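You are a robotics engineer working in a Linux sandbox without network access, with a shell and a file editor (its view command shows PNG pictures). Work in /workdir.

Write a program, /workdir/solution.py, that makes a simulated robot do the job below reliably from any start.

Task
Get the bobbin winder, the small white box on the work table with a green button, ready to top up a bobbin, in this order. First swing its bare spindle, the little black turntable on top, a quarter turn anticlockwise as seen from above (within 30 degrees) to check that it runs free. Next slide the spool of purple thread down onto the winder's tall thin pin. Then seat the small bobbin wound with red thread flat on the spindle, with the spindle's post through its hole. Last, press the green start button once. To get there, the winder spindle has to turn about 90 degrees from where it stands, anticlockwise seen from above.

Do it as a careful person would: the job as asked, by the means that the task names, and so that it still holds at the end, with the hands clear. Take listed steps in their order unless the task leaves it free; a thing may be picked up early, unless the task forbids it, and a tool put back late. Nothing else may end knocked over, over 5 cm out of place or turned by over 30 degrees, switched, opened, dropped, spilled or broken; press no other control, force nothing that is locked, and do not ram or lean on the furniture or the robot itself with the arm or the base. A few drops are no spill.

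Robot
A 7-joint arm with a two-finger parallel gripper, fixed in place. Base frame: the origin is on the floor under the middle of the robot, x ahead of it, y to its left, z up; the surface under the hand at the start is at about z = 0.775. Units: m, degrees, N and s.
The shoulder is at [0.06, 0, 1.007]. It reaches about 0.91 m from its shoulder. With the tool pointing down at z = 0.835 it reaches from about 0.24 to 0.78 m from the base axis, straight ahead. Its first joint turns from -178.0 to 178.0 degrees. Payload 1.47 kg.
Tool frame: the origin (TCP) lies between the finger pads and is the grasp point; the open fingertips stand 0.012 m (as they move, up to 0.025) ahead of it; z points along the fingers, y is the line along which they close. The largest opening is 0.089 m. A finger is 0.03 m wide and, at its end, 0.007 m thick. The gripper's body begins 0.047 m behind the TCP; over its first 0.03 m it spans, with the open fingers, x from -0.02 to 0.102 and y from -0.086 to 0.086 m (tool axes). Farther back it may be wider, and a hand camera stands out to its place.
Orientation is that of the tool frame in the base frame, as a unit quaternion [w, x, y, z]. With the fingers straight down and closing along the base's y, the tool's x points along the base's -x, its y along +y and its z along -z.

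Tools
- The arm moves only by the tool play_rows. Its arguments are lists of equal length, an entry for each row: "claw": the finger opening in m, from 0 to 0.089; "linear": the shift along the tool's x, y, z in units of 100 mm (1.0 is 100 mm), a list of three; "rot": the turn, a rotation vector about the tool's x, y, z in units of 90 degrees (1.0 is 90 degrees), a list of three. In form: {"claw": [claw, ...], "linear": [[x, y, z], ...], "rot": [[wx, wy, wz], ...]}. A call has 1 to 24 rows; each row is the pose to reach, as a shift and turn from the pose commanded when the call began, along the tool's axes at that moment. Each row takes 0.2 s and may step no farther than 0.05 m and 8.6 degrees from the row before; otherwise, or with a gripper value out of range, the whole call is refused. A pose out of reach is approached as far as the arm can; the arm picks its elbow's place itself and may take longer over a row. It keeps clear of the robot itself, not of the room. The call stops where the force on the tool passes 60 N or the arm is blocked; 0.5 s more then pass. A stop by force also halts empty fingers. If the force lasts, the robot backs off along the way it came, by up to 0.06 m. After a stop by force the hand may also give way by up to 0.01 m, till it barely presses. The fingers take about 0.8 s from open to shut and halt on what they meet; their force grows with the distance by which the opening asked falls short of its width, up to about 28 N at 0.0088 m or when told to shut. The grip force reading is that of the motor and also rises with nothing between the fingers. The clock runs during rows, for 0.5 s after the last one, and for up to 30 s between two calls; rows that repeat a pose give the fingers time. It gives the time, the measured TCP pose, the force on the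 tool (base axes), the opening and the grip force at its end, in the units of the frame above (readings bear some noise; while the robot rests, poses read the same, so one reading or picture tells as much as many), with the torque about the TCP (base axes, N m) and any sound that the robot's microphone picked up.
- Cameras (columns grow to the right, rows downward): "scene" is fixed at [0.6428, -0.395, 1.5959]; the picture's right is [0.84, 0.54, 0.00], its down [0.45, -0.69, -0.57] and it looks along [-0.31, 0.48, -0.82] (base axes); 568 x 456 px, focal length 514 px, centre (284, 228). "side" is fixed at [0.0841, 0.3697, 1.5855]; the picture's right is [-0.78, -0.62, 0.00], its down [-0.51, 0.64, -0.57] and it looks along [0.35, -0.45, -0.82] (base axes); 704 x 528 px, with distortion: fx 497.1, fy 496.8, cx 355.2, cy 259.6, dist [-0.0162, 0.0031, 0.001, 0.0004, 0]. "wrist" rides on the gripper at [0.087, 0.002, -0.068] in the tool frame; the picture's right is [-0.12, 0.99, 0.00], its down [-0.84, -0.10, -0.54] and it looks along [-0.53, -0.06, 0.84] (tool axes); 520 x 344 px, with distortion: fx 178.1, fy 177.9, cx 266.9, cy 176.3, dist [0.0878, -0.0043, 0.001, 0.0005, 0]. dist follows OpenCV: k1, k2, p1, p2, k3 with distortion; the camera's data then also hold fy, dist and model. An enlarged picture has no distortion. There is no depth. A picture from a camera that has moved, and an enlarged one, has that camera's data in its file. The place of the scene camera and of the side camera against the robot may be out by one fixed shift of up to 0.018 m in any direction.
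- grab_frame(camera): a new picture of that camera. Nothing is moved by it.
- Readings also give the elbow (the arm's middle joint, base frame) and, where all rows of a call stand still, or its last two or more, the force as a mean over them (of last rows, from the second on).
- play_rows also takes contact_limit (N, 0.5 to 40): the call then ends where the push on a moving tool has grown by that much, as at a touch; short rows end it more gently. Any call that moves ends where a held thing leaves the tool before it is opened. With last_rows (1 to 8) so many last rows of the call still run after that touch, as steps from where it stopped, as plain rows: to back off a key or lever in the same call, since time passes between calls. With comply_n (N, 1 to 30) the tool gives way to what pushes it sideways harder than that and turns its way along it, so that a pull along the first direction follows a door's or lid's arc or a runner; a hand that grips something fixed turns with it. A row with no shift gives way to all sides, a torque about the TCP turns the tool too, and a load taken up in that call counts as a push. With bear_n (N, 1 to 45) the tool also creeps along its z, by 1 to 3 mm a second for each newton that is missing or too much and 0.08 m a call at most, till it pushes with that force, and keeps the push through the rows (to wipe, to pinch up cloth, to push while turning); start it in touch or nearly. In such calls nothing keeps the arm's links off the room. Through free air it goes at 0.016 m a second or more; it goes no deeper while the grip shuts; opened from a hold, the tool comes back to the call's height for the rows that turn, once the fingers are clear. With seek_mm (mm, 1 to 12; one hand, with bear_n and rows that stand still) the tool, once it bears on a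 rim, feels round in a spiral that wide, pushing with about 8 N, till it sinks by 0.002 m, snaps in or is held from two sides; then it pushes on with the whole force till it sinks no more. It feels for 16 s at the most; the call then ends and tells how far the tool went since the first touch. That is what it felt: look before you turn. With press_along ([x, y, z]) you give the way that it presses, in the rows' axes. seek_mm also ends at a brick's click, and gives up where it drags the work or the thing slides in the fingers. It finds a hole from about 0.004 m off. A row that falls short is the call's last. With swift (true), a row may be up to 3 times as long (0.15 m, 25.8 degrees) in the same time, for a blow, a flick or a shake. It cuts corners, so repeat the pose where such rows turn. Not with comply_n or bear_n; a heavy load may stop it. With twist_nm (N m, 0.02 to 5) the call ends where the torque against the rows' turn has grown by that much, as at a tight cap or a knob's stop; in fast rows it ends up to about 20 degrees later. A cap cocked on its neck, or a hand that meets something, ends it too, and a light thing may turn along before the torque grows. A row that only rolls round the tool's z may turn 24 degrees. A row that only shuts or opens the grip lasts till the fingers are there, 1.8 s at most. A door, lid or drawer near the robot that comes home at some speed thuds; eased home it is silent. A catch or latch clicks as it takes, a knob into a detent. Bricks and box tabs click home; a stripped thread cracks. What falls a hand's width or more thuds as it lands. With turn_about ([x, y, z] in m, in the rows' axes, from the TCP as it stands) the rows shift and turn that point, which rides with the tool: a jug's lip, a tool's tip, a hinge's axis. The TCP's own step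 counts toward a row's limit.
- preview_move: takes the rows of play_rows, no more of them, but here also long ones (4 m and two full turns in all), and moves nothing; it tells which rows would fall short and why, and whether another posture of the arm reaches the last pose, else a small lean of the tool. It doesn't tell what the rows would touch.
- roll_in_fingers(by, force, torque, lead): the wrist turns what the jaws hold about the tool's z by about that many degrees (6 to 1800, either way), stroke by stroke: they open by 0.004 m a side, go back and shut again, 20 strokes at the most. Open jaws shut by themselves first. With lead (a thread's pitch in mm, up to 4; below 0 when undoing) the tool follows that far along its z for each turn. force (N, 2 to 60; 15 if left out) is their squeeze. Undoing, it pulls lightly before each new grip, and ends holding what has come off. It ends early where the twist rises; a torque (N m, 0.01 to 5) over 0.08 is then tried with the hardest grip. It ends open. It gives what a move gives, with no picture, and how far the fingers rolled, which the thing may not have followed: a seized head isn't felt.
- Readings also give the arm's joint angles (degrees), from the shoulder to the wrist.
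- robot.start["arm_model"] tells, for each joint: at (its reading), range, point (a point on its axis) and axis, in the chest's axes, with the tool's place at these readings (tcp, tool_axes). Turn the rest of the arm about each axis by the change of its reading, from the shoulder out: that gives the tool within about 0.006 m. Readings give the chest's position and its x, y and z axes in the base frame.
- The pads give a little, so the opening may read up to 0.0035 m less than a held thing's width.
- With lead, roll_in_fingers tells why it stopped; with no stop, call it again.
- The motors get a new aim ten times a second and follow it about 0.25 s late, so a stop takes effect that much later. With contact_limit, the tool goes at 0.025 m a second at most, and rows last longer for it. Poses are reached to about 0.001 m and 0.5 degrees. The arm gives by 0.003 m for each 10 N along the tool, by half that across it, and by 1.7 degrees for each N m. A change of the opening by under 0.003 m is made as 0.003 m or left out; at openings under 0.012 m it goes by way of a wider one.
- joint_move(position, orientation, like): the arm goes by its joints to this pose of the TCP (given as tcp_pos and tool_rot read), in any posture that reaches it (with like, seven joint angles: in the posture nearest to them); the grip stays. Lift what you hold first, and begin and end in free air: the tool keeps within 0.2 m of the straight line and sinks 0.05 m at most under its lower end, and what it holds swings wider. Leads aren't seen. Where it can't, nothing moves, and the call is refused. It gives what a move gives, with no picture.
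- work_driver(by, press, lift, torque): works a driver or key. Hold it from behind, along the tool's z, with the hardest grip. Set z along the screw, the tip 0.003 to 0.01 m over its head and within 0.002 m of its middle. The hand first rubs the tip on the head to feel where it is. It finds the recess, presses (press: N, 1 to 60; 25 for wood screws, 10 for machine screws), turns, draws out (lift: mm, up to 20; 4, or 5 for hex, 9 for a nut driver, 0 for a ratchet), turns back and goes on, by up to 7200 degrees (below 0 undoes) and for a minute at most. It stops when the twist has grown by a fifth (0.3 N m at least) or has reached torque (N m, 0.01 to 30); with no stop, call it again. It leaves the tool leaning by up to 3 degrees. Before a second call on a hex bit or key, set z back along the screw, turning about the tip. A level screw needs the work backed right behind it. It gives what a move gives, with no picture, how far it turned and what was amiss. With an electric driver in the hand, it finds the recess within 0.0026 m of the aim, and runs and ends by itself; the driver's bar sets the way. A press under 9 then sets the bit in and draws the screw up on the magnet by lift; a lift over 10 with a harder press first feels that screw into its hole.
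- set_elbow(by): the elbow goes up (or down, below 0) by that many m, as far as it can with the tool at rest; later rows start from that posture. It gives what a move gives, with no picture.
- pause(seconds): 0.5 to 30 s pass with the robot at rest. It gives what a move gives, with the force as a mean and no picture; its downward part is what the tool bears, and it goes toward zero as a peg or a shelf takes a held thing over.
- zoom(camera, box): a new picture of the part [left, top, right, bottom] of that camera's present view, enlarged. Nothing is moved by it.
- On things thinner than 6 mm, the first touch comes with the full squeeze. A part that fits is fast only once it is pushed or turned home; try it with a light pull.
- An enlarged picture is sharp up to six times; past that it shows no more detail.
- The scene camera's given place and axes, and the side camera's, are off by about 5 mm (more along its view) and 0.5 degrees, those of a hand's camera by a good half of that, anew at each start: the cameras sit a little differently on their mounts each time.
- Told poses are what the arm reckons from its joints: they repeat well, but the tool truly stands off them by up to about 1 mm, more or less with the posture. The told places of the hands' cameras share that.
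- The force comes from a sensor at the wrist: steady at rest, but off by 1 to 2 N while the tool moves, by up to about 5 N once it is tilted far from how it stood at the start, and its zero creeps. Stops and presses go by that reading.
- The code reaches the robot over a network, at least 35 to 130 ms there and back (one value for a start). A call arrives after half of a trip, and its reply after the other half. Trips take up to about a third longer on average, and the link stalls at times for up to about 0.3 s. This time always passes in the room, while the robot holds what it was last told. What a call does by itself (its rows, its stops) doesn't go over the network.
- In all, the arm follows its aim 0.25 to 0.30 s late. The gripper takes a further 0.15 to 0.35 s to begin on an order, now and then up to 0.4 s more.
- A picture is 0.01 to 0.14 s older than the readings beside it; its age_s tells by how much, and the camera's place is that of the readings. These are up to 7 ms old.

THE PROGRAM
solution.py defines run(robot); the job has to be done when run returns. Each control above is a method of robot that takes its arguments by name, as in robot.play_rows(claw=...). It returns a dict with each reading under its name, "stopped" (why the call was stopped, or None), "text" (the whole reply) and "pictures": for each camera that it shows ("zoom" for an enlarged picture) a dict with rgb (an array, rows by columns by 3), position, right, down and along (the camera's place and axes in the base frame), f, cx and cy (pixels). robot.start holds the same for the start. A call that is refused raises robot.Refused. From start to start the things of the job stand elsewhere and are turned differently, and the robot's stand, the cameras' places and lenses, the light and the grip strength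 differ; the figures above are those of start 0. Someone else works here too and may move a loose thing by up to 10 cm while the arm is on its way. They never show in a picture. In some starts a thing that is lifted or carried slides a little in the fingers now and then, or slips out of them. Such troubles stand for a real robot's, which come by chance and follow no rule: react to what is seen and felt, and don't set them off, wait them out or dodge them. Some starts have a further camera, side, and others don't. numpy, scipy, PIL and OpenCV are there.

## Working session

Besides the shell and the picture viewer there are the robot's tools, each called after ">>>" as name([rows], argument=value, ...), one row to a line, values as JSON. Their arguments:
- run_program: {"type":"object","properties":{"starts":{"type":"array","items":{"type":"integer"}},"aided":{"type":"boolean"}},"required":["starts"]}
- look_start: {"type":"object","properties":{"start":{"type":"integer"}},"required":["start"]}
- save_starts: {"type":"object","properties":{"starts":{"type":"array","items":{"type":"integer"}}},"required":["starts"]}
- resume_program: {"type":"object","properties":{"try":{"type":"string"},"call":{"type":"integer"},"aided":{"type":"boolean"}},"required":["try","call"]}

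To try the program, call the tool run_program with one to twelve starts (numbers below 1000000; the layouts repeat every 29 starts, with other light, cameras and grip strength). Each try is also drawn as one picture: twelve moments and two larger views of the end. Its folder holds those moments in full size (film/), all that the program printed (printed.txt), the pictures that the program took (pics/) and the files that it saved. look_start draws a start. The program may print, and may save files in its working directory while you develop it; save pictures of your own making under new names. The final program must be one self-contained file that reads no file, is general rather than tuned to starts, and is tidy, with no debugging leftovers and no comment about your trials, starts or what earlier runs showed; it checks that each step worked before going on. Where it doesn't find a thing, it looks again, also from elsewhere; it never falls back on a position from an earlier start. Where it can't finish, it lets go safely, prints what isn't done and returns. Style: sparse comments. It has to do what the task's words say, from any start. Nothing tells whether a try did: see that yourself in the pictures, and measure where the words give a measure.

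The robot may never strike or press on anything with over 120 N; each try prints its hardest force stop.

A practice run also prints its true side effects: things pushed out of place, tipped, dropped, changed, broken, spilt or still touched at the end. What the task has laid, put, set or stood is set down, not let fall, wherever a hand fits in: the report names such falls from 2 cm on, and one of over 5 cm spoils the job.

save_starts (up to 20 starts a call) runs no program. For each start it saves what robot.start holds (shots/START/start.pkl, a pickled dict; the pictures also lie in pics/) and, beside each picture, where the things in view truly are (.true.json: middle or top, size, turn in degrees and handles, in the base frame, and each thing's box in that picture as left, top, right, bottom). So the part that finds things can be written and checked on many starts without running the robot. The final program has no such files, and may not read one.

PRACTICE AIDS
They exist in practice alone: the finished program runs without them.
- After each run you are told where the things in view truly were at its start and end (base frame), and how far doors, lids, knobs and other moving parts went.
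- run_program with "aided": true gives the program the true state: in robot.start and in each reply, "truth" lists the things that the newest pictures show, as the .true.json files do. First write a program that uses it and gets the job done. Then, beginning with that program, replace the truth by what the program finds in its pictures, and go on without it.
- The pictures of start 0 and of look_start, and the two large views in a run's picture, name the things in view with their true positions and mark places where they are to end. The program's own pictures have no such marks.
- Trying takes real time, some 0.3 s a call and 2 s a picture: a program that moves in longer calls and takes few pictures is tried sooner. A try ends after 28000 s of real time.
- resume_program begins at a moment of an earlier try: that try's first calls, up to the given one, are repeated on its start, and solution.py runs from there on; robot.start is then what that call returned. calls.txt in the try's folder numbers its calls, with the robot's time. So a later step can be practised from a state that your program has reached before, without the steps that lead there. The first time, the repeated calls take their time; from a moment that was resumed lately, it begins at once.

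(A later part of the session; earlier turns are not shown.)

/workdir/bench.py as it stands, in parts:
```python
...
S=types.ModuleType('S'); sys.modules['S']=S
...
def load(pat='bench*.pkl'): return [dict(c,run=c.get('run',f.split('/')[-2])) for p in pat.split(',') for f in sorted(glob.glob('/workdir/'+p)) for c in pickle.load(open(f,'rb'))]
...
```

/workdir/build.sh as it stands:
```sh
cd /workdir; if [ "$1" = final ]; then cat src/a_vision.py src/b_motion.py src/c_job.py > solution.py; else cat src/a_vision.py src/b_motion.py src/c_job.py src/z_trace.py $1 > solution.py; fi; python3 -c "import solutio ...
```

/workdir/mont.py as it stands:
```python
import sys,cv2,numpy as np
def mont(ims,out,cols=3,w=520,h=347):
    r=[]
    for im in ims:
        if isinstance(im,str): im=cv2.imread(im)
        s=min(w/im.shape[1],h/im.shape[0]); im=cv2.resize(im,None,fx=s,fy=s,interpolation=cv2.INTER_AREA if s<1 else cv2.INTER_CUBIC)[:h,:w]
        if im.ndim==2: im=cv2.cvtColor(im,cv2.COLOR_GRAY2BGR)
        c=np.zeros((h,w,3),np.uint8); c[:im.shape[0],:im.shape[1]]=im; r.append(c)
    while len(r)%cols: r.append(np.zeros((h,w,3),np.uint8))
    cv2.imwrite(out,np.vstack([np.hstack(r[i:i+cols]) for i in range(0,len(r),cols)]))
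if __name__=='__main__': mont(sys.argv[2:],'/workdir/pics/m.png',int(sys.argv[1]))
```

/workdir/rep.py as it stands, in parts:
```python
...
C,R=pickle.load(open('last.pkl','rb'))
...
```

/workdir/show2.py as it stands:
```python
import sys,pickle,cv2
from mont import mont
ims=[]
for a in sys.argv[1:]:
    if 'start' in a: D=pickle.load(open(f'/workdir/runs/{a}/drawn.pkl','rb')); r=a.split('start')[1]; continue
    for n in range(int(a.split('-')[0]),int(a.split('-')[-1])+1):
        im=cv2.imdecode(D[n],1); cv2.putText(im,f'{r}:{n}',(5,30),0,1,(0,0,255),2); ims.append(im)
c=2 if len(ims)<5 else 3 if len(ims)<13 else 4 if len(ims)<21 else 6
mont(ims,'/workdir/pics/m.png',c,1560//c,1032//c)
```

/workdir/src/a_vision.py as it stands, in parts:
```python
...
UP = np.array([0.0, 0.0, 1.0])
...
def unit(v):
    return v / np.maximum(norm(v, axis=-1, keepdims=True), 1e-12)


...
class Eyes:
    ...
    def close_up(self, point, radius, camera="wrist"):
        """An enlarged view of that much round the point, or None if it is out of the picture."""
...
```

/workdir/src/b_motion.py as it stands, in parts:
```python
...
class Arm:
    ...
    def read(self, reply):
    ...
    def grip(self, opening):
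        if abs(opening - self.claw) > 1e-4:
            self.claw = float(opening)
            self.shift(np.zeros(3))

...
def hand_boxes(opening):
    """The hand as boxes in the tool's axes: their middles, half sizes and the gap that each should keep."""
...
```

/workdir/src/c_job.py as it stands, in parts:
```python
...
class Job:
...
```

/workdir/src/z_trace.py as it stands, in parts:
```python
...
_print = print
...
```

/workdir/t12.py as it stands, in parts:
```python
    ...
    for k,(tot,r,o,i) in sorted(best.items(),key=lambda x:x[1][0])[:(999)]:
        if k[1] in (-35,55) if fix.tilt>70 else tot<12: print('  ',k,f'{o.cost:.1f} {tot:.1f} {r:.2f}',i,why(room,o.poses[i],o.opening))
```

>>> run_program(starts=[0,11,7,14], aided=true)

```text
start 0: the program ran to its end; ended at 449 s after 281 calls; force stops 0; side effects: none; picture: runs/017_start0/film.png
truly, at the start (base frame, m): winder spindle middle [0.643, -0.044, 0.795], turned to -0.0 degrees (shut 0.0, open 360.0); thread spool middle [0.323, 0.036, 0.775], turned 49.0 degrees; winder spool pin top [0.645, -0.139, 0.793], turned -179.0 degrees; wound bobbin middle [0.346, 0.232, 0.754], turned -96.0 degrees; winder bobbin seat top [0.643, -0.044, 0.795], turned -179.0 degrees; winder start button middle [0.617, -0.09, 0.796], slid to -0.0 (shut 0.0, open 0.003); lid middle [0.364, -0.312, 0.864], turned 135.0 degrees; bead jar middle [0.364, -0.312, 0.822], turned 135.0 degrees; bobbin winder plug middle [0.538, -0.301, 0.813], turned 91.0 degrees; cream hoop middle [0.439, -0.446, 0.784], turned -54.0 degrees; bobbin winder cord middle [0.662, -0.266, 0.79]
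truly, at the end (base frame, m): winder spindle middle [0.643, -0.044, 0.795], turned to 92.4 degrees (shut 0.0, open 360.0); thread spool middle [0.645, -0.139, 0.82], turned 133.0 degrees; winder spool pin top [0.645, -0.139, 0.793], turned -179.0 degrees; wound bobbin middle [0.644, -0.044, 0.801], turned -107.0 degrees; winder bobbin seat top [0.643, -0.044, 0.795], turned -179.0 degrees; winder start button middle [0.617, -0.09, 0.796], slid to -0.0 (shut 0.0, open 0.003); snap press lever middle [0.608, 0.167, 0.977], turned to -0.0 degrees (shut 0.0, open 50.0); press ram middle [0.628, 0.151, 0.87], slid to -0.0 (shut 0.0, open 0.024); lid middle [0.364, -0.312, 0.864], turned 135.0 degrees; thread spool middle [0.546, 0.019, 0.775], turned 40.0 degrees
truly, parts that move: winder spindle turns from 0 (shut) to 360 (open) degrees: -0 at the start, -0 to 92.5 on the way, 92.4 at the end; winder start button slides from 0 (shut) to 3 (open) mm: -0 at the start, -0 to 3 on the way, -0 at the end; snap press lever turns from 0 (shut) to 50 (open) degrees: -0 at the start, -0 to -0 on the way, -0 at the end; press ram slides from 0 (shut) to 24 (open) mm: -0 at the start, -0 to -0 on the way, -0 at the end
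Trying to seat the bobbin: the fingers missed the red bobbin.
The winder is ready and started.
END calls 281 pictures 99

start 11: the program ran to its end; ended at 606 s after 374 calls; force stops 0; side effects: none; picture: runs/017_start11/film.png
truly, at the start (base frame, m): winder spindle middle [0.554, 0.439, 0.786], turned to -0.0 degrees (shut 0.0, open 360.0); thread spool middle [0.239, 0.576, 0.766], turned -174.0 degrees; winder spool pin top [0.62, 0.371, 0.784], turned -136.0 degrees; wound bobbin middle [0.399, 0.492, 0.745], turned 29.0 degrees; winder bobbin seat top [0.554, 0.439, 0.786], turned -136.0 degrees; winder start button middle [0.566, 0.388, 0.787], slid to -0.0 (shut 0.0, open 0.003); lid middle [0.52, 0.11, 0.855], turned -137.0 degrees; bead jar middle [0.52, 0.11, 0.813], turned -137.0 degrees; bobbin winder plug middle [0.652, 0.18, 0.804], turned 134.0 degrees; cream hoop middle [0.701, -0.01, 0.775], turned -74.0 degrees
truly, at the end (base frame, m): winder spindle middle [0.555, 0.44, 0.786], turned to 92.7 degrees (shut 0.0, open 360.0); thread spool middle [0.621, 0.372, 0.811], turned 132.0 degrees; winder spool pin top [0.62, 0.371, 0.784], turned -136.0 degrees; wound bobbin middle [0.555, 0.44, 0.792], turned -180.0 degrees; winder bobbin seat top [0.555, 0.44, 0.786], turned -136.0 degrees; winder start button middle [0.566, 0.389, 0.787], slid to -0.0 (shut 0.0, open 0.003); snap press lever middle [0.385, 0.571, 0.968], turned to -0.0 degrees (shut 0.0, open 50.0); lid middle [0.52, 0.11, 0.855], turned -137.0 degrees; bead jar middle [0.52, 0.11, 0.813], turned -137.0 degrees
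truly, parts that move: winder spindle turns from 0 (shut) to 360 (open) degrees: -0 at the start, -0 to 93 on the way, 92.7 at the end; winder start button slides from 0 (shut) to 3 (open) mm: -0 at the start, -0 to 3 on the way, -0 at the end; snap press lever turns from 0 (shut) to 50 (open) degrees: -0 at the start, -0 to -0 on the way, -0 at the end; press ram slides from 0 (shut) to 24 (open) mm: -0 at the start, -0 to -0 on the way, -0 at the end
Trying to seat the bobbin: the arm did not get there (stopped in row 5: the force on the tool changed by as much as was asked; the commanded pose now lies on the row's line, as far along as the tool got).
Trying to seat the bobbin: there is no room for the hand.
Trying to seat the bobbin: there is no room for the hand.
The winder is ready and started.
END calls 374 pictures 149

start 7: the program ran to its end; ended at 370 s after 244 calls; force stops 0; side effects: none; picture: runs/017_start7/film.png
truly, at the start (base frame, m): winder spindle middle [0.656, -0.026, 0.785], turned to -0.0 degrees (shut 0.0, open 360.0); thread spool middle [0.294, 0.128, 0.765], turned -144.0 degrees; winder spool pin top [0.664, -0.121, 0.783], turned -175.0 degrees; wound bobbin middle [0.533, -0.039, 0.744], turned 151.0 degrees; winder bobbin seat top [0.656, -0.026, 0.785], turned -175.0 degrees; winder start button middle [0.633, -0.073, 0.785], slid to -0.0 (shut 0.0, open 0.003); lid middle [0.393, -0.301, 0.854], turned 157.0 degrees; bead jar middle [0.393, -0.301, 0.811], turned 157.0 degrees; bobbin winder plug middle [0.567, -0.289, 0.803], turned 95.0 degrees; cream hoop middle [0.444, -0.525, 0.774], turned -121.0 degrees
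truly, at the end (base frame, m): winder spindle middle [0.656, -0.026, 0.785], turned to 104.4 degrees (shut 0.0, open 360.0); thread spool middle [0.663, -0.121, 0.81], turned -74.0 degrees; winder spool pin top [0.664, -0.121, 0.783], turned -176.0 degrees; wound bobbin middle [0.657, -0.026, 0.791], turned 136.0 degrees; winder bobbin seat top [0.656, -0.026, 0.785], turned -176.0 degrees; winder start button middle [0.633, -0.073, 0.785], slid to -0.0 (shut 0.0, open 0.003); snap press lever middle [0.609, 0.183, 0.967], turned to -0.0 degrees (shut 0.0, open 50.0); lid middle [0.393, -0.301, 0.854], turned 157.0 degrees; press ram middle [0.63, 0.167, 0.859], slid to -0.0 (shut 0.0, open 0.024); thread spool middle [0.556, 0.031, 0.765], turned 43.0 degrees
truly, parts that move: winder spindle turns from 0 (shut) to 360 (open) degrees: -0 at the start, -0 to 104.8 on the way, 104.4 at the end; winder start button slides from 0 (shut) to 3 (open) mm: -0 at the start, -0 to 2.2 on the way, -0 at the end; snap press lever turns from 0 (shut) to 50 (open) degrees: -0 at the start, -0 to -0 on the way, -0 at the end; press ram slides from 0 (shut) to 24 (open) mm: -0 at the start, -0 to -0 on the way, -0 at the end
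The winder is ready and started.
END calls 244 pictures 68

start 14: the program ran to its end; ended at 442 s after 264 calls; force stops 0; side effects: none; picture: runs/017_start14/film.png
truly, at the start (base frame, m): winder spindle middle [0.509, 0.504, 0.783], turned to -0.0 degrees (shut 0.0, open 360.0); thread spool middle [0.325, 0.213, 0.763], turned -141.0 degrees; winder spool pin top [0.581, 0.442, 0.781], turned -131.0 degrees; wound bobbin middle [0.042, 0.446, 0.742], turned -47.0 degrees; winder bobbin seat top [0.509, 0.504, 0.783], turned -131.0 degrees; winder start button middle [0.526, 0.455, 0.783], slid to -0.0 (shut 0.0, open 0.003); lid middle [0.514, 0.118, 0.852], turned -150.0 degrees; bead jar middle [0.514, 0.118, 0.809], turned -150.0 degrees; bobbin winder plug middle [0.631, 0.255, 0.801], turned 139.0 degrees; cream hoop middle [0.662, 0.05, 0.772], turned -20.0 degrees
truly, at the end (base frame, m): winder spindle middle [0.509, 0.504, 0.783], turned to 84.1 degrees (shut 0.0, open 360.0); thread spool middle [0.58, 0.444, 0.808], turned -153.0 degrees; winder spool pin top [0.581, 0.443, 0.781], turned -131.0 degrees; wound bobbin middle [0.509, 0.504, 0.789], turned -60.0 degrees; winder bobbin seat top [0.509, 0.504, 0.783], turned -131.0 degrees; winder start button middle [0.526, 0.455, 0.783], slid to -0.0 (shut 0.0, open 0.003); snap press lever middle [0.329, 0.62, 0.965], turned to -0.0 degrees (shut 0.0, open 50.0); lid middle [0.514, 0.118, 0.852], turned -150.0 degrees
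truly, parts that move: winder spindle turns from 0 (shut) to 360 (open) degrees: -0 at the start, -0 to 90.4 on the way, 84.1 at the end; winder start button slides from 0 (shut) to 3 (open) mm: -0 at the start, -0 to 3 on the way, -0 at the end; snap press lever turns from 0 (shut) to 50 (open) degrees: -0 at the start, -0 to -0 on the way, -0 at the end; press ram slides from 0 (shut) to 24 (open) mm: -0 at the start, -0 to -0 on the way, -0 at the end
Trying to slide the spool onto the pin: the purple spool is no longer where it was.
The winder is ready and started.
END calls 264 pictures 81
```

```bash
cd /workdir && echo S11; grep -A12 "pick_up Fix(red" runs/017_start11/trace.txt | grep "pick_up\|go_to\|!\|Trying\|route\|0.008" | sed 's/ \+/ /g' | cut -c1-260; echo S7; n=$(grep -n "> push_down" runs/017_start7/trace.txt | tail -2 | head -1 | cut -d: -f1); grep -m12 "~ spindle" runs/017_start7/trace.txt | head -4; sed -n "$((n)),\$p" runs/017_start7/trace.txt | grep -v "locate\|see_winder\|stand_over" | sed 's/ \+/ /g' | cut -c1-110; echo S0;  grep -B8 "missed" runs/017_start0/trace.txt | sed 's/ \+/ /g' | cut -c1-160
```

```text
S11
 187 > pick_up Fix(red [399.1 492.3 745.5] tilt 0.2 m0.79 #79 err[0.1 0.3 0.5]) -77.14 0
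 187 - route Pose([406.8 445.8 872.4] h-79 l0.2) [Pose([399.5 466.2 872.4] h40 l0.0), Pose([392.2 486.5 831.6] h40 l0.0)] 0.2s
 193 - go_to_best list924 = Opt(0.51 Pose([392.2 486.5 831.6] h40 l0.0) w27) clear 0.36 j[ 36 34 24 97 -16 53 25] t293.4 
 194 - locate #80 red [399.1 492.3 745.5] 0.008 = Fix(red [399.4 492. 745.2] tilt 0.2 m0.84 #80 err[ 0.4 -0. 0.2]) 
 197 ! play_rows stopped in row 5: the force on the tool changed by as much as was asked; the commanded pose now lies on the row's line, as far along as the tool got None [0.3928, 0.4868, 0.7784] [0.4, 0.1, 0.4]
Trying to seat the bobbin: the arm did not get there (stopped in row 5: the force on the tool changed by as much as was asked; the commanded pose now lies on the row's line, as far along as the tool got).
 232 > pick_up Fix(red [399.2 492.4 744.9] tilt 0.3 m0.81 #100 err[ 0.2 0.4 -0.1]) -77.14 1
Trying to seat the bobbin: there is no room for the hand.
 241 - route Pose([420. 435.8 858.4] h-81 l0.1) [Pose([420. 435.8 959.2] h-81 l0.1), Pose([ 316.2 359.2 1195.1] h55 l32.0)] 0.3s
 269 > pick_up Fix(red [399.4 492.3 745.5] tilt 0.6 m0.81 #120 err[0.4 0.3 0.5]) 22.86 2
Trying to seat the bobbin: there is no room for the hand.
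 306 > pick_up Fix(red [399. 492.3 745.3] tilt 0.3 m0.83 #142 err[0. 0.3 0.3]) -177.1 3
 306 - route Pose([395.3 442.3 854.4] h-95 l0.2) [Pose([334.4 401. 854.4] h130 l0.0), Pose([404.9 485.5 833.8] h130 l0.0)] 0.2s
 312 - go_to_best list924 = Opt(0.04 Pose([404.9 485.5 833.8] h130 l0.0) w34) clear 0.52 j[ 42 33 15 95 -10 54 -70] t512.5 
 313 - locate #143 red [399. 492.3 745.3] 0.008 = Fix(red [398.6 492.7 745.6] tilt 0.1 m0.84 #143 err[-0.4 0.7 0.6]) 
 317 - locate #144 red [398.6 492.7 745.6] 0.008 = Fix(red [399. 492.2 745.4] tilt 0.2 m0.81 #144 err[-0. 0.2 0.4]) 
 319 - route Pose([405. 485.9 799.1] h130 l0.1) [Pose([473.4 399.7 882.5] h130 l0.1), Pose([555.1 440.4 882.5] h-78 l0.0)] 0.3s
 324 - go_to_best list84 = Opt(0.01 Pose([555.1 440.4 882.5] h-78 l0.0) w40) clear 2.95 j[ 54 44 -20 69 15 69 112] t540.5 
S7
   1  ~ spindle -0.0 -175.0 bobbin 151.0 [-0.02, 0.0, -0.01]
  68  ~ spindle 0.5 -175.0 bobbin 151.0 [0.02, 0.02, 0.0]
  69  ~ spindle 90.5 -175.0 bobbin 151.0 [-0.02, 0.01, -0.01]
 203    ~ spindle 91.0 -175.0 bobbin 136.0 [0.04, -0.01, 0.0]
 200 > push_down 0.8076 18
 201 . 0.0 [655.9 -26.2 825.2] [-0.2 -0.3 -0. ] 0.0201 
 202 . -2.2 [655.9 -26.4 823. ] [-0.2 -0.3 -0.1] 0.0201 
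 203 ~ spindle 91.0 -175.0 bobbin 136.0 [0.04, -0.01, 0.0]
 203 . -2.2 [656.3 -26.5 822.3] [-1.7 -0.4 3.1] 0.0201 
 204 ~ spindle 95.1 -175.0 bobbin 136.0 [0.04, 0.02, 0.0]
 204 . -2.2 [656.5 -26.8 821.6] [-3. -0.7 5.6] 0.0201 
 205 ~ spindle 95.8 -175.0 bobbin 136.0 [0.03, 0.06, 0.0]
 205 . -2.2 [656.6 -26.9 821.1] [-4.5 -0.4 7.9] 0.0201 
 206 ~ spindle 96.3 -175.0 bobbin 136.0 [0.02, 0.1, 0.0]
 206 . -2.2 [656.3 -26.9 820.4] [-6. -0.4 10.4] 0.0201 
 207 ~ spindle 96.7 -176.0 bobbin 136.0 [0.05, 0.13, 0.0]
 207 . -2.2 [656.5 -26.9 819.7] [-7.3 -0.4 12.6] 0.0201 
 208 ~ spindle 100.1 -176.0 bobbin 136.0 [0.04, 0.1, 0.01]
 208 . -2.2 [656.4 -26.8 816.6] [-7.7 -0.6 12.8] 0.0201 
 209 ~ spindle 102.5 -176.0 bobbin 136.0 [0.03, 0.11, 0.01]
 209 . -2.6 [656.4 -26.9 814.5] [-7.6 -0.4 12. ] 0.0201 
 210 ~ spindle 104.8 -176.0 bobbin 136.0 [0.01, 0.11, 0.01]
 210 . -2.2 [656.5 -26.7 812.1] [-8.1 -0.4 12.6] 0.0201 
 211 ~ spindle 104.6 -176.0 bobbin 136.0 [0.01, 0.17, 0.01]
 211 . -2.2 [656.5 -26.7 811.6] [-8.8 -0.3 14.3] 0.0201 
 212 ~ spindle 104.7 -176.0 bobbin 136.0 [-0.02, 0.25, 0.01]
 212 . -2.2 [656.5 -26.6 811.6] [-10.9 -0.3 18.1] 0.0201 
 213 . 5.4 [656.6 -26.8 811.5] [-6. -0.5 10.2] 0.0201 
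 214 . 3.1 [656.6 -26.8 811.6] [-3.1 -0.5 5.2] 0.0201 
 215 ~ spindle 104.5 -176.0 bobbin 136.0 [-0.02, -0.01, 0.0]
 215 . 1.6 [656.5 -26.8 811.6] [-1.3 -0.5 2.4] 0.0201 
 216 ~ spindle 104.4 -176.0 bobbin 136.0 [0.0, -0.05, 0.0]
 216 . 1.2 [656.5 -26.8 811.6] [ 0. -0.4 0.7] 0.0201 
 216 < push_down = False 
 217 . 0.0 [656.5 -26.8 811.6] [-0.2 -0.3 0.1] 0.0346 
 218 > look_at_seat red
 219 < look_at_seat = Fix(red [657.1 -26.3 791.9] tilt 1.1 m0.81 #67 err[ 0.1 -0.3 0.9]) 
 219 > press_start 0
 222 . 0.0 [656.7 -25.4 880.7] [-0.5 -0.2 -0.3] 0.0403 
 222 - go_to_best list84 = Opt(0.07 Pose([656.6 -25.7 880.9] h-122 l0.0) w40) clear 2.78 j[-15 30 16 92 -10 60
 223 > press_on [633.1 -73.2 787.9] 0.007 44
 225 . 0.0 [656.8 -25.4 880.7] [-0.5 -0.2 -0.3] 0.0 
 226 - go_to_best list21 = Opt(0.45 Pose([633.1 -73.2 841.4] h-82 l0.0) w0) clear 1.14 j[-27 30 23 100 -14 53 
 226 - settle [633.1 -73.2 816.4] [ 0. 0. 25.] 0.001 = None [-0.16, -0.49, 0.52] 
 227 > push_down 0.8064 44 0.0012
 228 . 0.0 [633. -73.9 816.9] [-0.4 -0.2 -0.1] 0.0 
 229 . -1.2 [632.8 -73.8 815.8] [-0.5 -0.3 -0.3] 0.0 
 230 . -1.2 [632.8 -74. 814.8] [-0.5 -0. -0.2] 0.0 
 231 . -1.2 [633. -73.7 812.9] [-0.4 -0.3 -0.1] 0.0 
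 232 . -1.2 [633.2 -73.9 812.3] [-0.3 -0.2 0.5] 0.0 
 233 . -1.2 [633.2 -73.9 812.3] [-0.8 -0.1 2.2] 0.0 
 234 . -1.2 [633.2 -73.9 812. ] [-2.5 0. 5.2] 0.0 
 235 . -1.2 [633.1 -73.8 811.7] [-3.4 0.1 6.8] 0.0 
 236 . -1.2 [633.1 -73.8 811.6] [-3.8 0.2 7.4] 0.0 
 237 . -1.2 [633.1 -73.9 811. ] [-4.8 0.3 9.1] 0.0 
 238 . -1.2 [633.1 -73.9 810.6] [-5.5 0.3 10.4] 0.0 
 239 ! play_rows None click [0.6332, -0.0738, 0.8101] [-6.6, 0.4, 12.1]
 239 . -1.2 [633.2 -73.8 810.1] [-6.5 0.4 12. ] 0.0 click
 240 . -1.2 [633.2 -73.8 810. ] [-6.8 0.5 12.6] 0.0 
 240 < push_down = True 
 240 < press_on = True 
 244 . 0.0 [ 478.9 -59.5 1195.7] [-0.4 0. 0. ] 0.0889 
 244 - go_to_best [Opt(0.00 Pose([ 479.1 -59.7 1196. ] h-8 l32.0) w89)] = Opt(0.00 Pose([ 479.1 -59.7 1196. ] 
The winder is ready and started.
END calls 244 pictures 68
S0
 177 < find = Fix(red [346.9 232.2 754.1] tilt 0.3 m0.78 #70 err[0.9 0.2 0.1]) (33s)
 177 > pick_up Fix(red [346.9 232.2 754.1] tilt 0.3 m0.78 #70 err[0.9 0.2 0.1]) -119.5 0
 179 . 0.0 [356.8 228.6 864.1] [-0.2 -0.3 -0.2] 0.034 
 180 - go_to_best list924 = Opt(-0.29 Pose([350.1 240.6 840.1] h-111 l0.0) w34) clear 1.78 j[ 13 -6 27 146 4 39 147] t287.5 
 181 - locate #71 red [346.9 232.2 754.1] 0.008 = Fix(red [347. 232.3 754.3] tilt 0.2 m0.81 #71 err[1. 0.3 0.3]) 
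 181 - settle [350.2 240.7 775.3] [ 0. 0. 65.] 0.0006 = None [-0.06, -0.04, -0.08] 
 183 - locate #72 red [347. 232.3 754.3] 0.008 = None 
 184 . 0.0 [350.1 240.6 774.7] [ 0.1 -0.4 -0.4] 0.0112 
Trying to seat the bobbin: the fingers missed the red bobbin.
```

```bash
cd /workdir && sed -i 's/else tot<12/else (k[1]==0 and k[0] in(-95,-80,-65,115,130,145,40))/' t12.py && python3 t12.py 017_start11 79 100 120 | cut -c1-130; python3 show2.py 017_start11 78 80 143 144
```

```text
79 [399.1 492.3 745.5] [-0.0, 0.0, 1.0] 0.7944305272969524
   (40, 0) 0.2 9.5 0.36 2 table box1 7.14 | box0 0.36 [393.2 510.7  11.8] | arm [88, 108] low 274
   (130, 0) 0.2 10.5 0.34 2 table box1 7.14 | box4 0.34 [415.6 554.3 103.2] | arm [87, 111] low 274
   (-80, 0) -0.0 11.5 0.31 2 table box1 7.14 | box4 0.31 [415.6 554.3 103.2] | arm [89, 112] low 274
   (145, 0) 0.6 43.6 0.10 2 table box1 7.14 | box0 0.10 [403.8 510.4   8.3] | arm [85, 110] low 274
   (-95, 0) 0.1 363.7 0.01 0 table box0 9.00 | box4 0.01 [358.4 548.9 262.2] | arm [69, 95] low 339
   (-65, 0) -0.7 446.3 0.00 0 table box0 9.00 | box4 0.00 [411.3 564.9 200.2] | arm [61, 87] low 339
   (115, 0) 1.5 448.5 0.00 0 table box0 9.00 | box6 0.00 [374.6 569.8 220.4] | arm [61, 87] low 339
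100 [399.2 492.4 744.9] [-0.01, 0.0, 1.0] 0.8059603254979877
   (40, 0) -0.8 446.2 0.00 2 table box1 6.86 | box0 0.00 [390.9 514.   11.8] | arm [82, 105] low 274
   (-80, 0) -0.6 446.4 0.00 1 table box0 9.00 | box4 0.00 [411.1 557.2 134.3] | arm [66, 91] low 306
   (-95, 0) -0.6 446.4 0.00 2 table box1 6.86 | box1 0.00 [397.  507.8  17.8] | arm [82, 105] low 274
   (145, 0) -0.3 446.7 0.00 2 table box1 6.86 | box0 0.00 [394.2 508.2  13.4] | arm [82, 105] low 274
   (-65, 0) 1.3 448.3 0.00 0 table box0 9.00 | box4 0.00 [411.3 564.9 200.2] | arm [61, 87] low 339
   (115, 0) 1.5 448.5 0.00 0 table box0 9.00 | box6 0.00 [374.6 569.8 220.4] | arm [61, 87] low 339
   (130, 0) 1.6 448.6 0.00 1 table box0 9.00 | box4 0.00 [415.1 557.3 149.9] | arm [66, 91] low 306
120 [399.4 492.3 745.5] [-0.01, 0.01, 1.0] 0.8103123285103795
   (-95, 0) 0.1 24.1 0.17 0 table box0 9.00 | box4 0.17 [353.1 551.9 262.3] | arm [69, 95] low 339
   (40, 0) -0.8 446.2 0.00 2 table box1 7.10 | box0 0.00 [391.1 514.4  12.3] | arm [82, 105] low 274
   (-65, 0) -0.7 446.3 0.00 0 table box0 9.00 | box4 0.00 [411.3 564.9 200.2] | arm [61, 88] low 339
   (-80, 0) -0.6 446.4 0.00 2 table box1 7.10 | box4 0.00 [412.  557.5 104.9] | arm [82, 105] low 274
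   (145, 0) -0.3 446.7 0.00 2 table box1 7.10 | box0 0.00 [393.8 507.5   7.1] | arm [82, 105] low 274
   (115, 0) 1.5 448.5 0.00 0 table box0 9.00 | box6 0.00 [374.6 569.8 220.4] | arm [61, 88] low 339
   (130, 0) 1.6 448.6 0.00 2 table box1 7.10 | box4 0.00 [414.7 557.3 107.2] | arm [82, 105] low 274
```

View /workdir/pics/m.png

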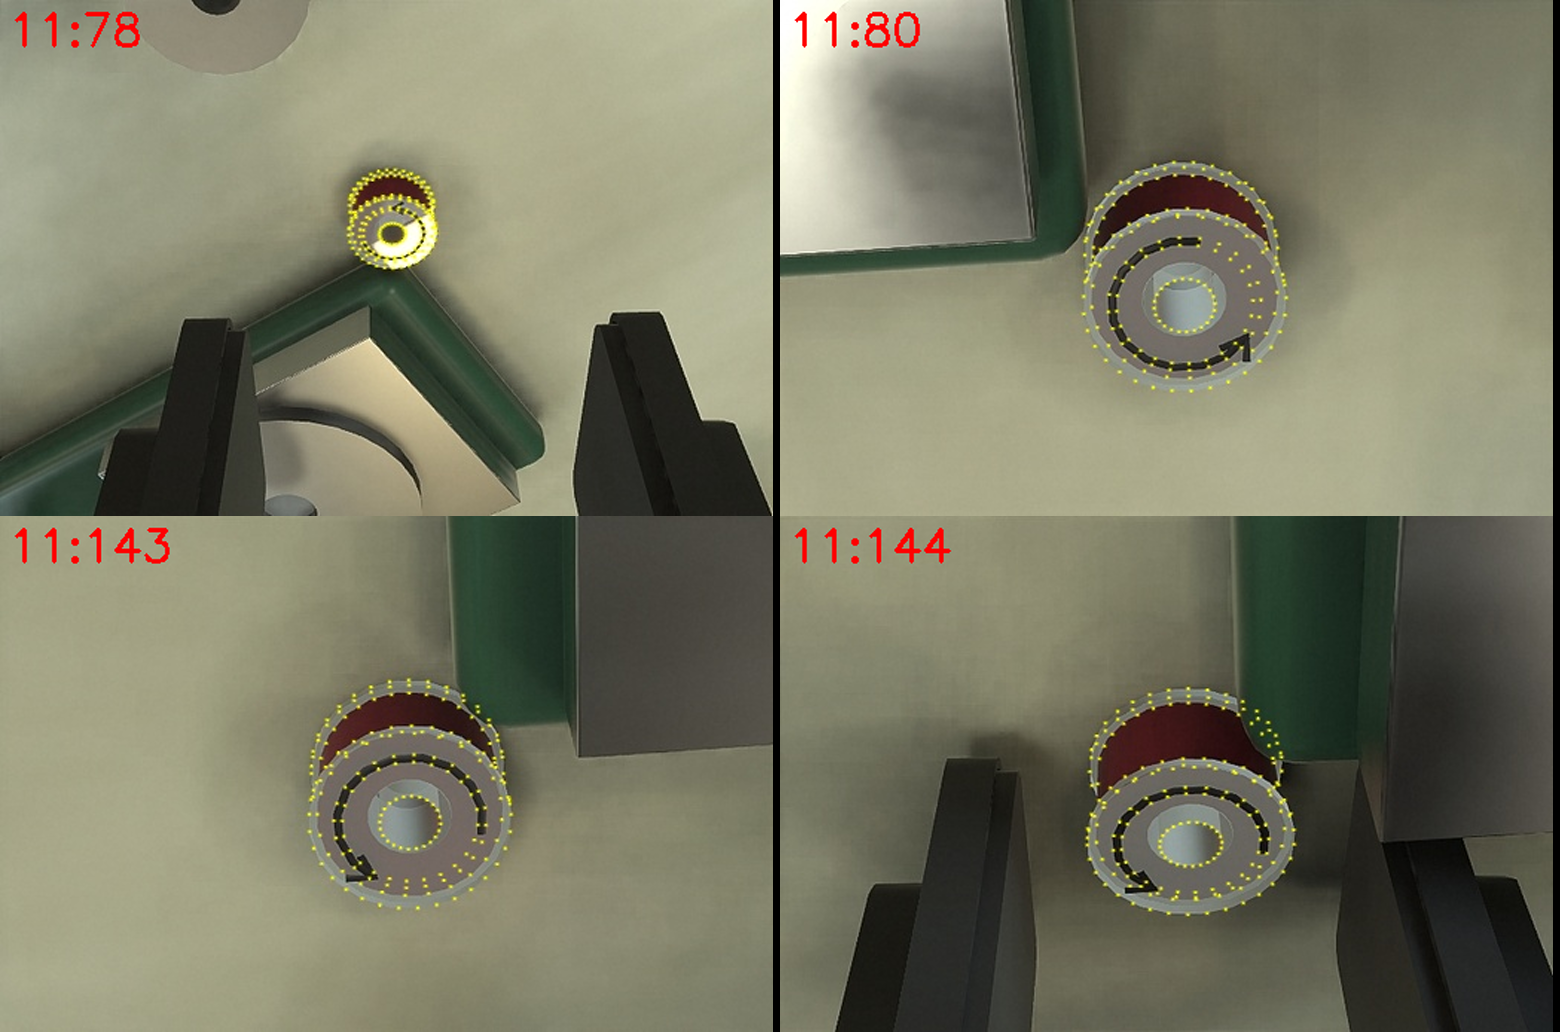

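```bash
cd /workdir && cat > e3.py <<'E'


def run(robot):
    job = Job(robot); arm = job.arm; out = []
    sc = job.eyes.first['scene']
    arm.grip(0.034)
    p = np.array([0.40, -0.02, 1.05])
    d = unit(sc.pos - (p + 0.1 * UP)); el = np.degrees(np.arcsin(d[2]))
    z = -unit(UP - d[2] * d)
    for turn in (0, 90, 180, 270):
        R0 = np.stack([d, np.cross(z, d), z], axis=1) @ Rotation.from_euler('z', turn, degrees=True).as_matrix()
        try:
            arm.read(robot.joint_move(position=(p + 0.1 * UP + 0.1 * z).tolist(), orientation=np.roll(Rotation.from_matrix(R0).as_quat(), 1).tolist()))
        except robot.Refused as e:
            _print(e); continue
        v = job.eyes.close_up(arm.pos + arm.rot @ [0.0, 0, -0.11], 0.16, 'scene')
        out.append((v.rgb, v.pos, v.rot, v.lens, arm.pos, arm.rot, arm.reply['joint angles']))
    pickle.dump(out, open('hand.pkl', 'wb'))
E
bash build.sh e3.py
```

```text
1394 solution.py
```

>>> run_program(starts=[0], aided=true)

```text
start 0: the program ran to its end; ended at 15 s after 9 calls; force stops 0; side effects: none; picture: runs/018_start0/film.png
truly, at the start (base frame, m): winder spindle middle [0.643, -0.044, 0.795], turned to -0.0 degrees (shut 0.0, open 360.0); thread spool middle [0.323, 0.036, 0.775], turned 49.0 degrees; winder spool pin top [0.645, -0.139, 0.793], turned -179.0 degrees; wound bobbin middle [0.346, 0.232, 0.754], turned -96.0 degrees; winder bobbin seat top [0.643, -0.044, 0.795], turned -179.0 degrees; winder start button middle [0.617, -0.09, 0.796], slid to -0.0 (shut 0.0, open 0.003); lid middle [0.364, -0.312, 0.864], turned 135.0 degrees; bead jar middle [0.364, -0.312, 0.822], turned 135.0 degrees; bobbin winder plug middle [0.538, -0.301, 0.813], turned 91.0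 degrees; cream hoop middle [0.439, -0.446, 0.784], turned -54.0 degrees; bobbin winder cord middle [0.662, -0.266, 0.79]
truly, at the end (base frame, m): winder spindle middle [0.643, -0.044, 0.795], turned to -0.0 degrees (shut 0.0, open 360.0); thread spool middle [0.323, 0.036, 0.775], turned 49.0 degrees; winder spool pin top [0.645, -0.139, 0.793], turned -179.0 degrees; wound bobbin middle [0.346, 0.232, 0.754], turned -96.0 degrees; winder bobbin seat top [0.643, -0.044, 0.795], turned -179.0 degrees; winder start button middle [0.617, -0.09, 0.796], slid to -0.0 (shut 0.0, open 0.003); snap press lever middle [0.608, 0.167, 0.977], turned to -0.0 degrees (shut 0.0, open 50.0); lid middle [0.364, -0.312, 0.864], turned 135.0 degrees; thread spool middle [0.546, 0.019, 0.775], turned 40.0 degrees; bobbin winder plug middle [0.538, -0.301, 0.813], turned 91.0 degrees; bead jar middle [0.364, -0.312, 0.822], turned 135.0 degrees; press ram middle [0.628, 0.151, 0.87], slid to -0.0 (shut 0.0, open 0.024); bobbin winder middle [0.644, -0.089, 0.793], turned -179.0 degrees; bobbin winder cord middle [0.662, -0.266, 0.79]
truly, parts that move: winder spindle turns from 0 (shut) to 360 (open) degrees: -0 at the start, -0 to -0 on the way, -0 at the end; winder start button slides from 0 (shut) to 3 (open) mm: -0 at the start, -0 to -0 on the way, -0 at the end; snap press lever turns from 0 (shut) to 50 (open) degrees: -0 at the start, -0 to -0 on the way, -0 at the end; press ram slides from 0 (shut) to 24 (open) mm: -0 at the start, -0 to -0 on the way, -0 at the end
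```

```bash
cd /workdir && cat > t14.py <<'E'
from bench import *
import itertools
ims=[]
for rgb,pos,rot,K,p,R,q in pickle.load(open('runs/018_start0/hand.pkl','rb')):
    im=cv2.resize(rgb[:,:,::-1],None,fx=1.5,fy=1.5,interpolation=cv2.INTER_CUBIC)
    m,hf,_=S.hand_boxes(.034); C=np.array(list(itertools.product((-1,1),repeat=3)))
    for k in range(len(m)):
        X=(p+(m[k]+C*hf[k])@R.T-pos)@rot@K.T; U=X[:,:2]/X[:,2:]*1.5
        ax=np.argmax(np.abs((pos-p)@R)); C2=C.copy(); C2[:,ax]=0
        X=(p+(m[k]+C2*hf[k])@R.T-pos)@rot@K.T; U=X[:,:2]/X[:,2:]*1.5
        cv2.polylines(im,[cv2.convexHull(U.astype(np.int32))],True,(0,255,255),1)
    ims.append(im[:,60:-60])
while len(ims)<4: ims.append(ims[0]*0)
cv2.imwrite('pics/m.png',np.vstack([np.hstack(ims[:2]),np.hstack(ims[2:])]))
E
python3 t14.py
```

```text
(no output)
```

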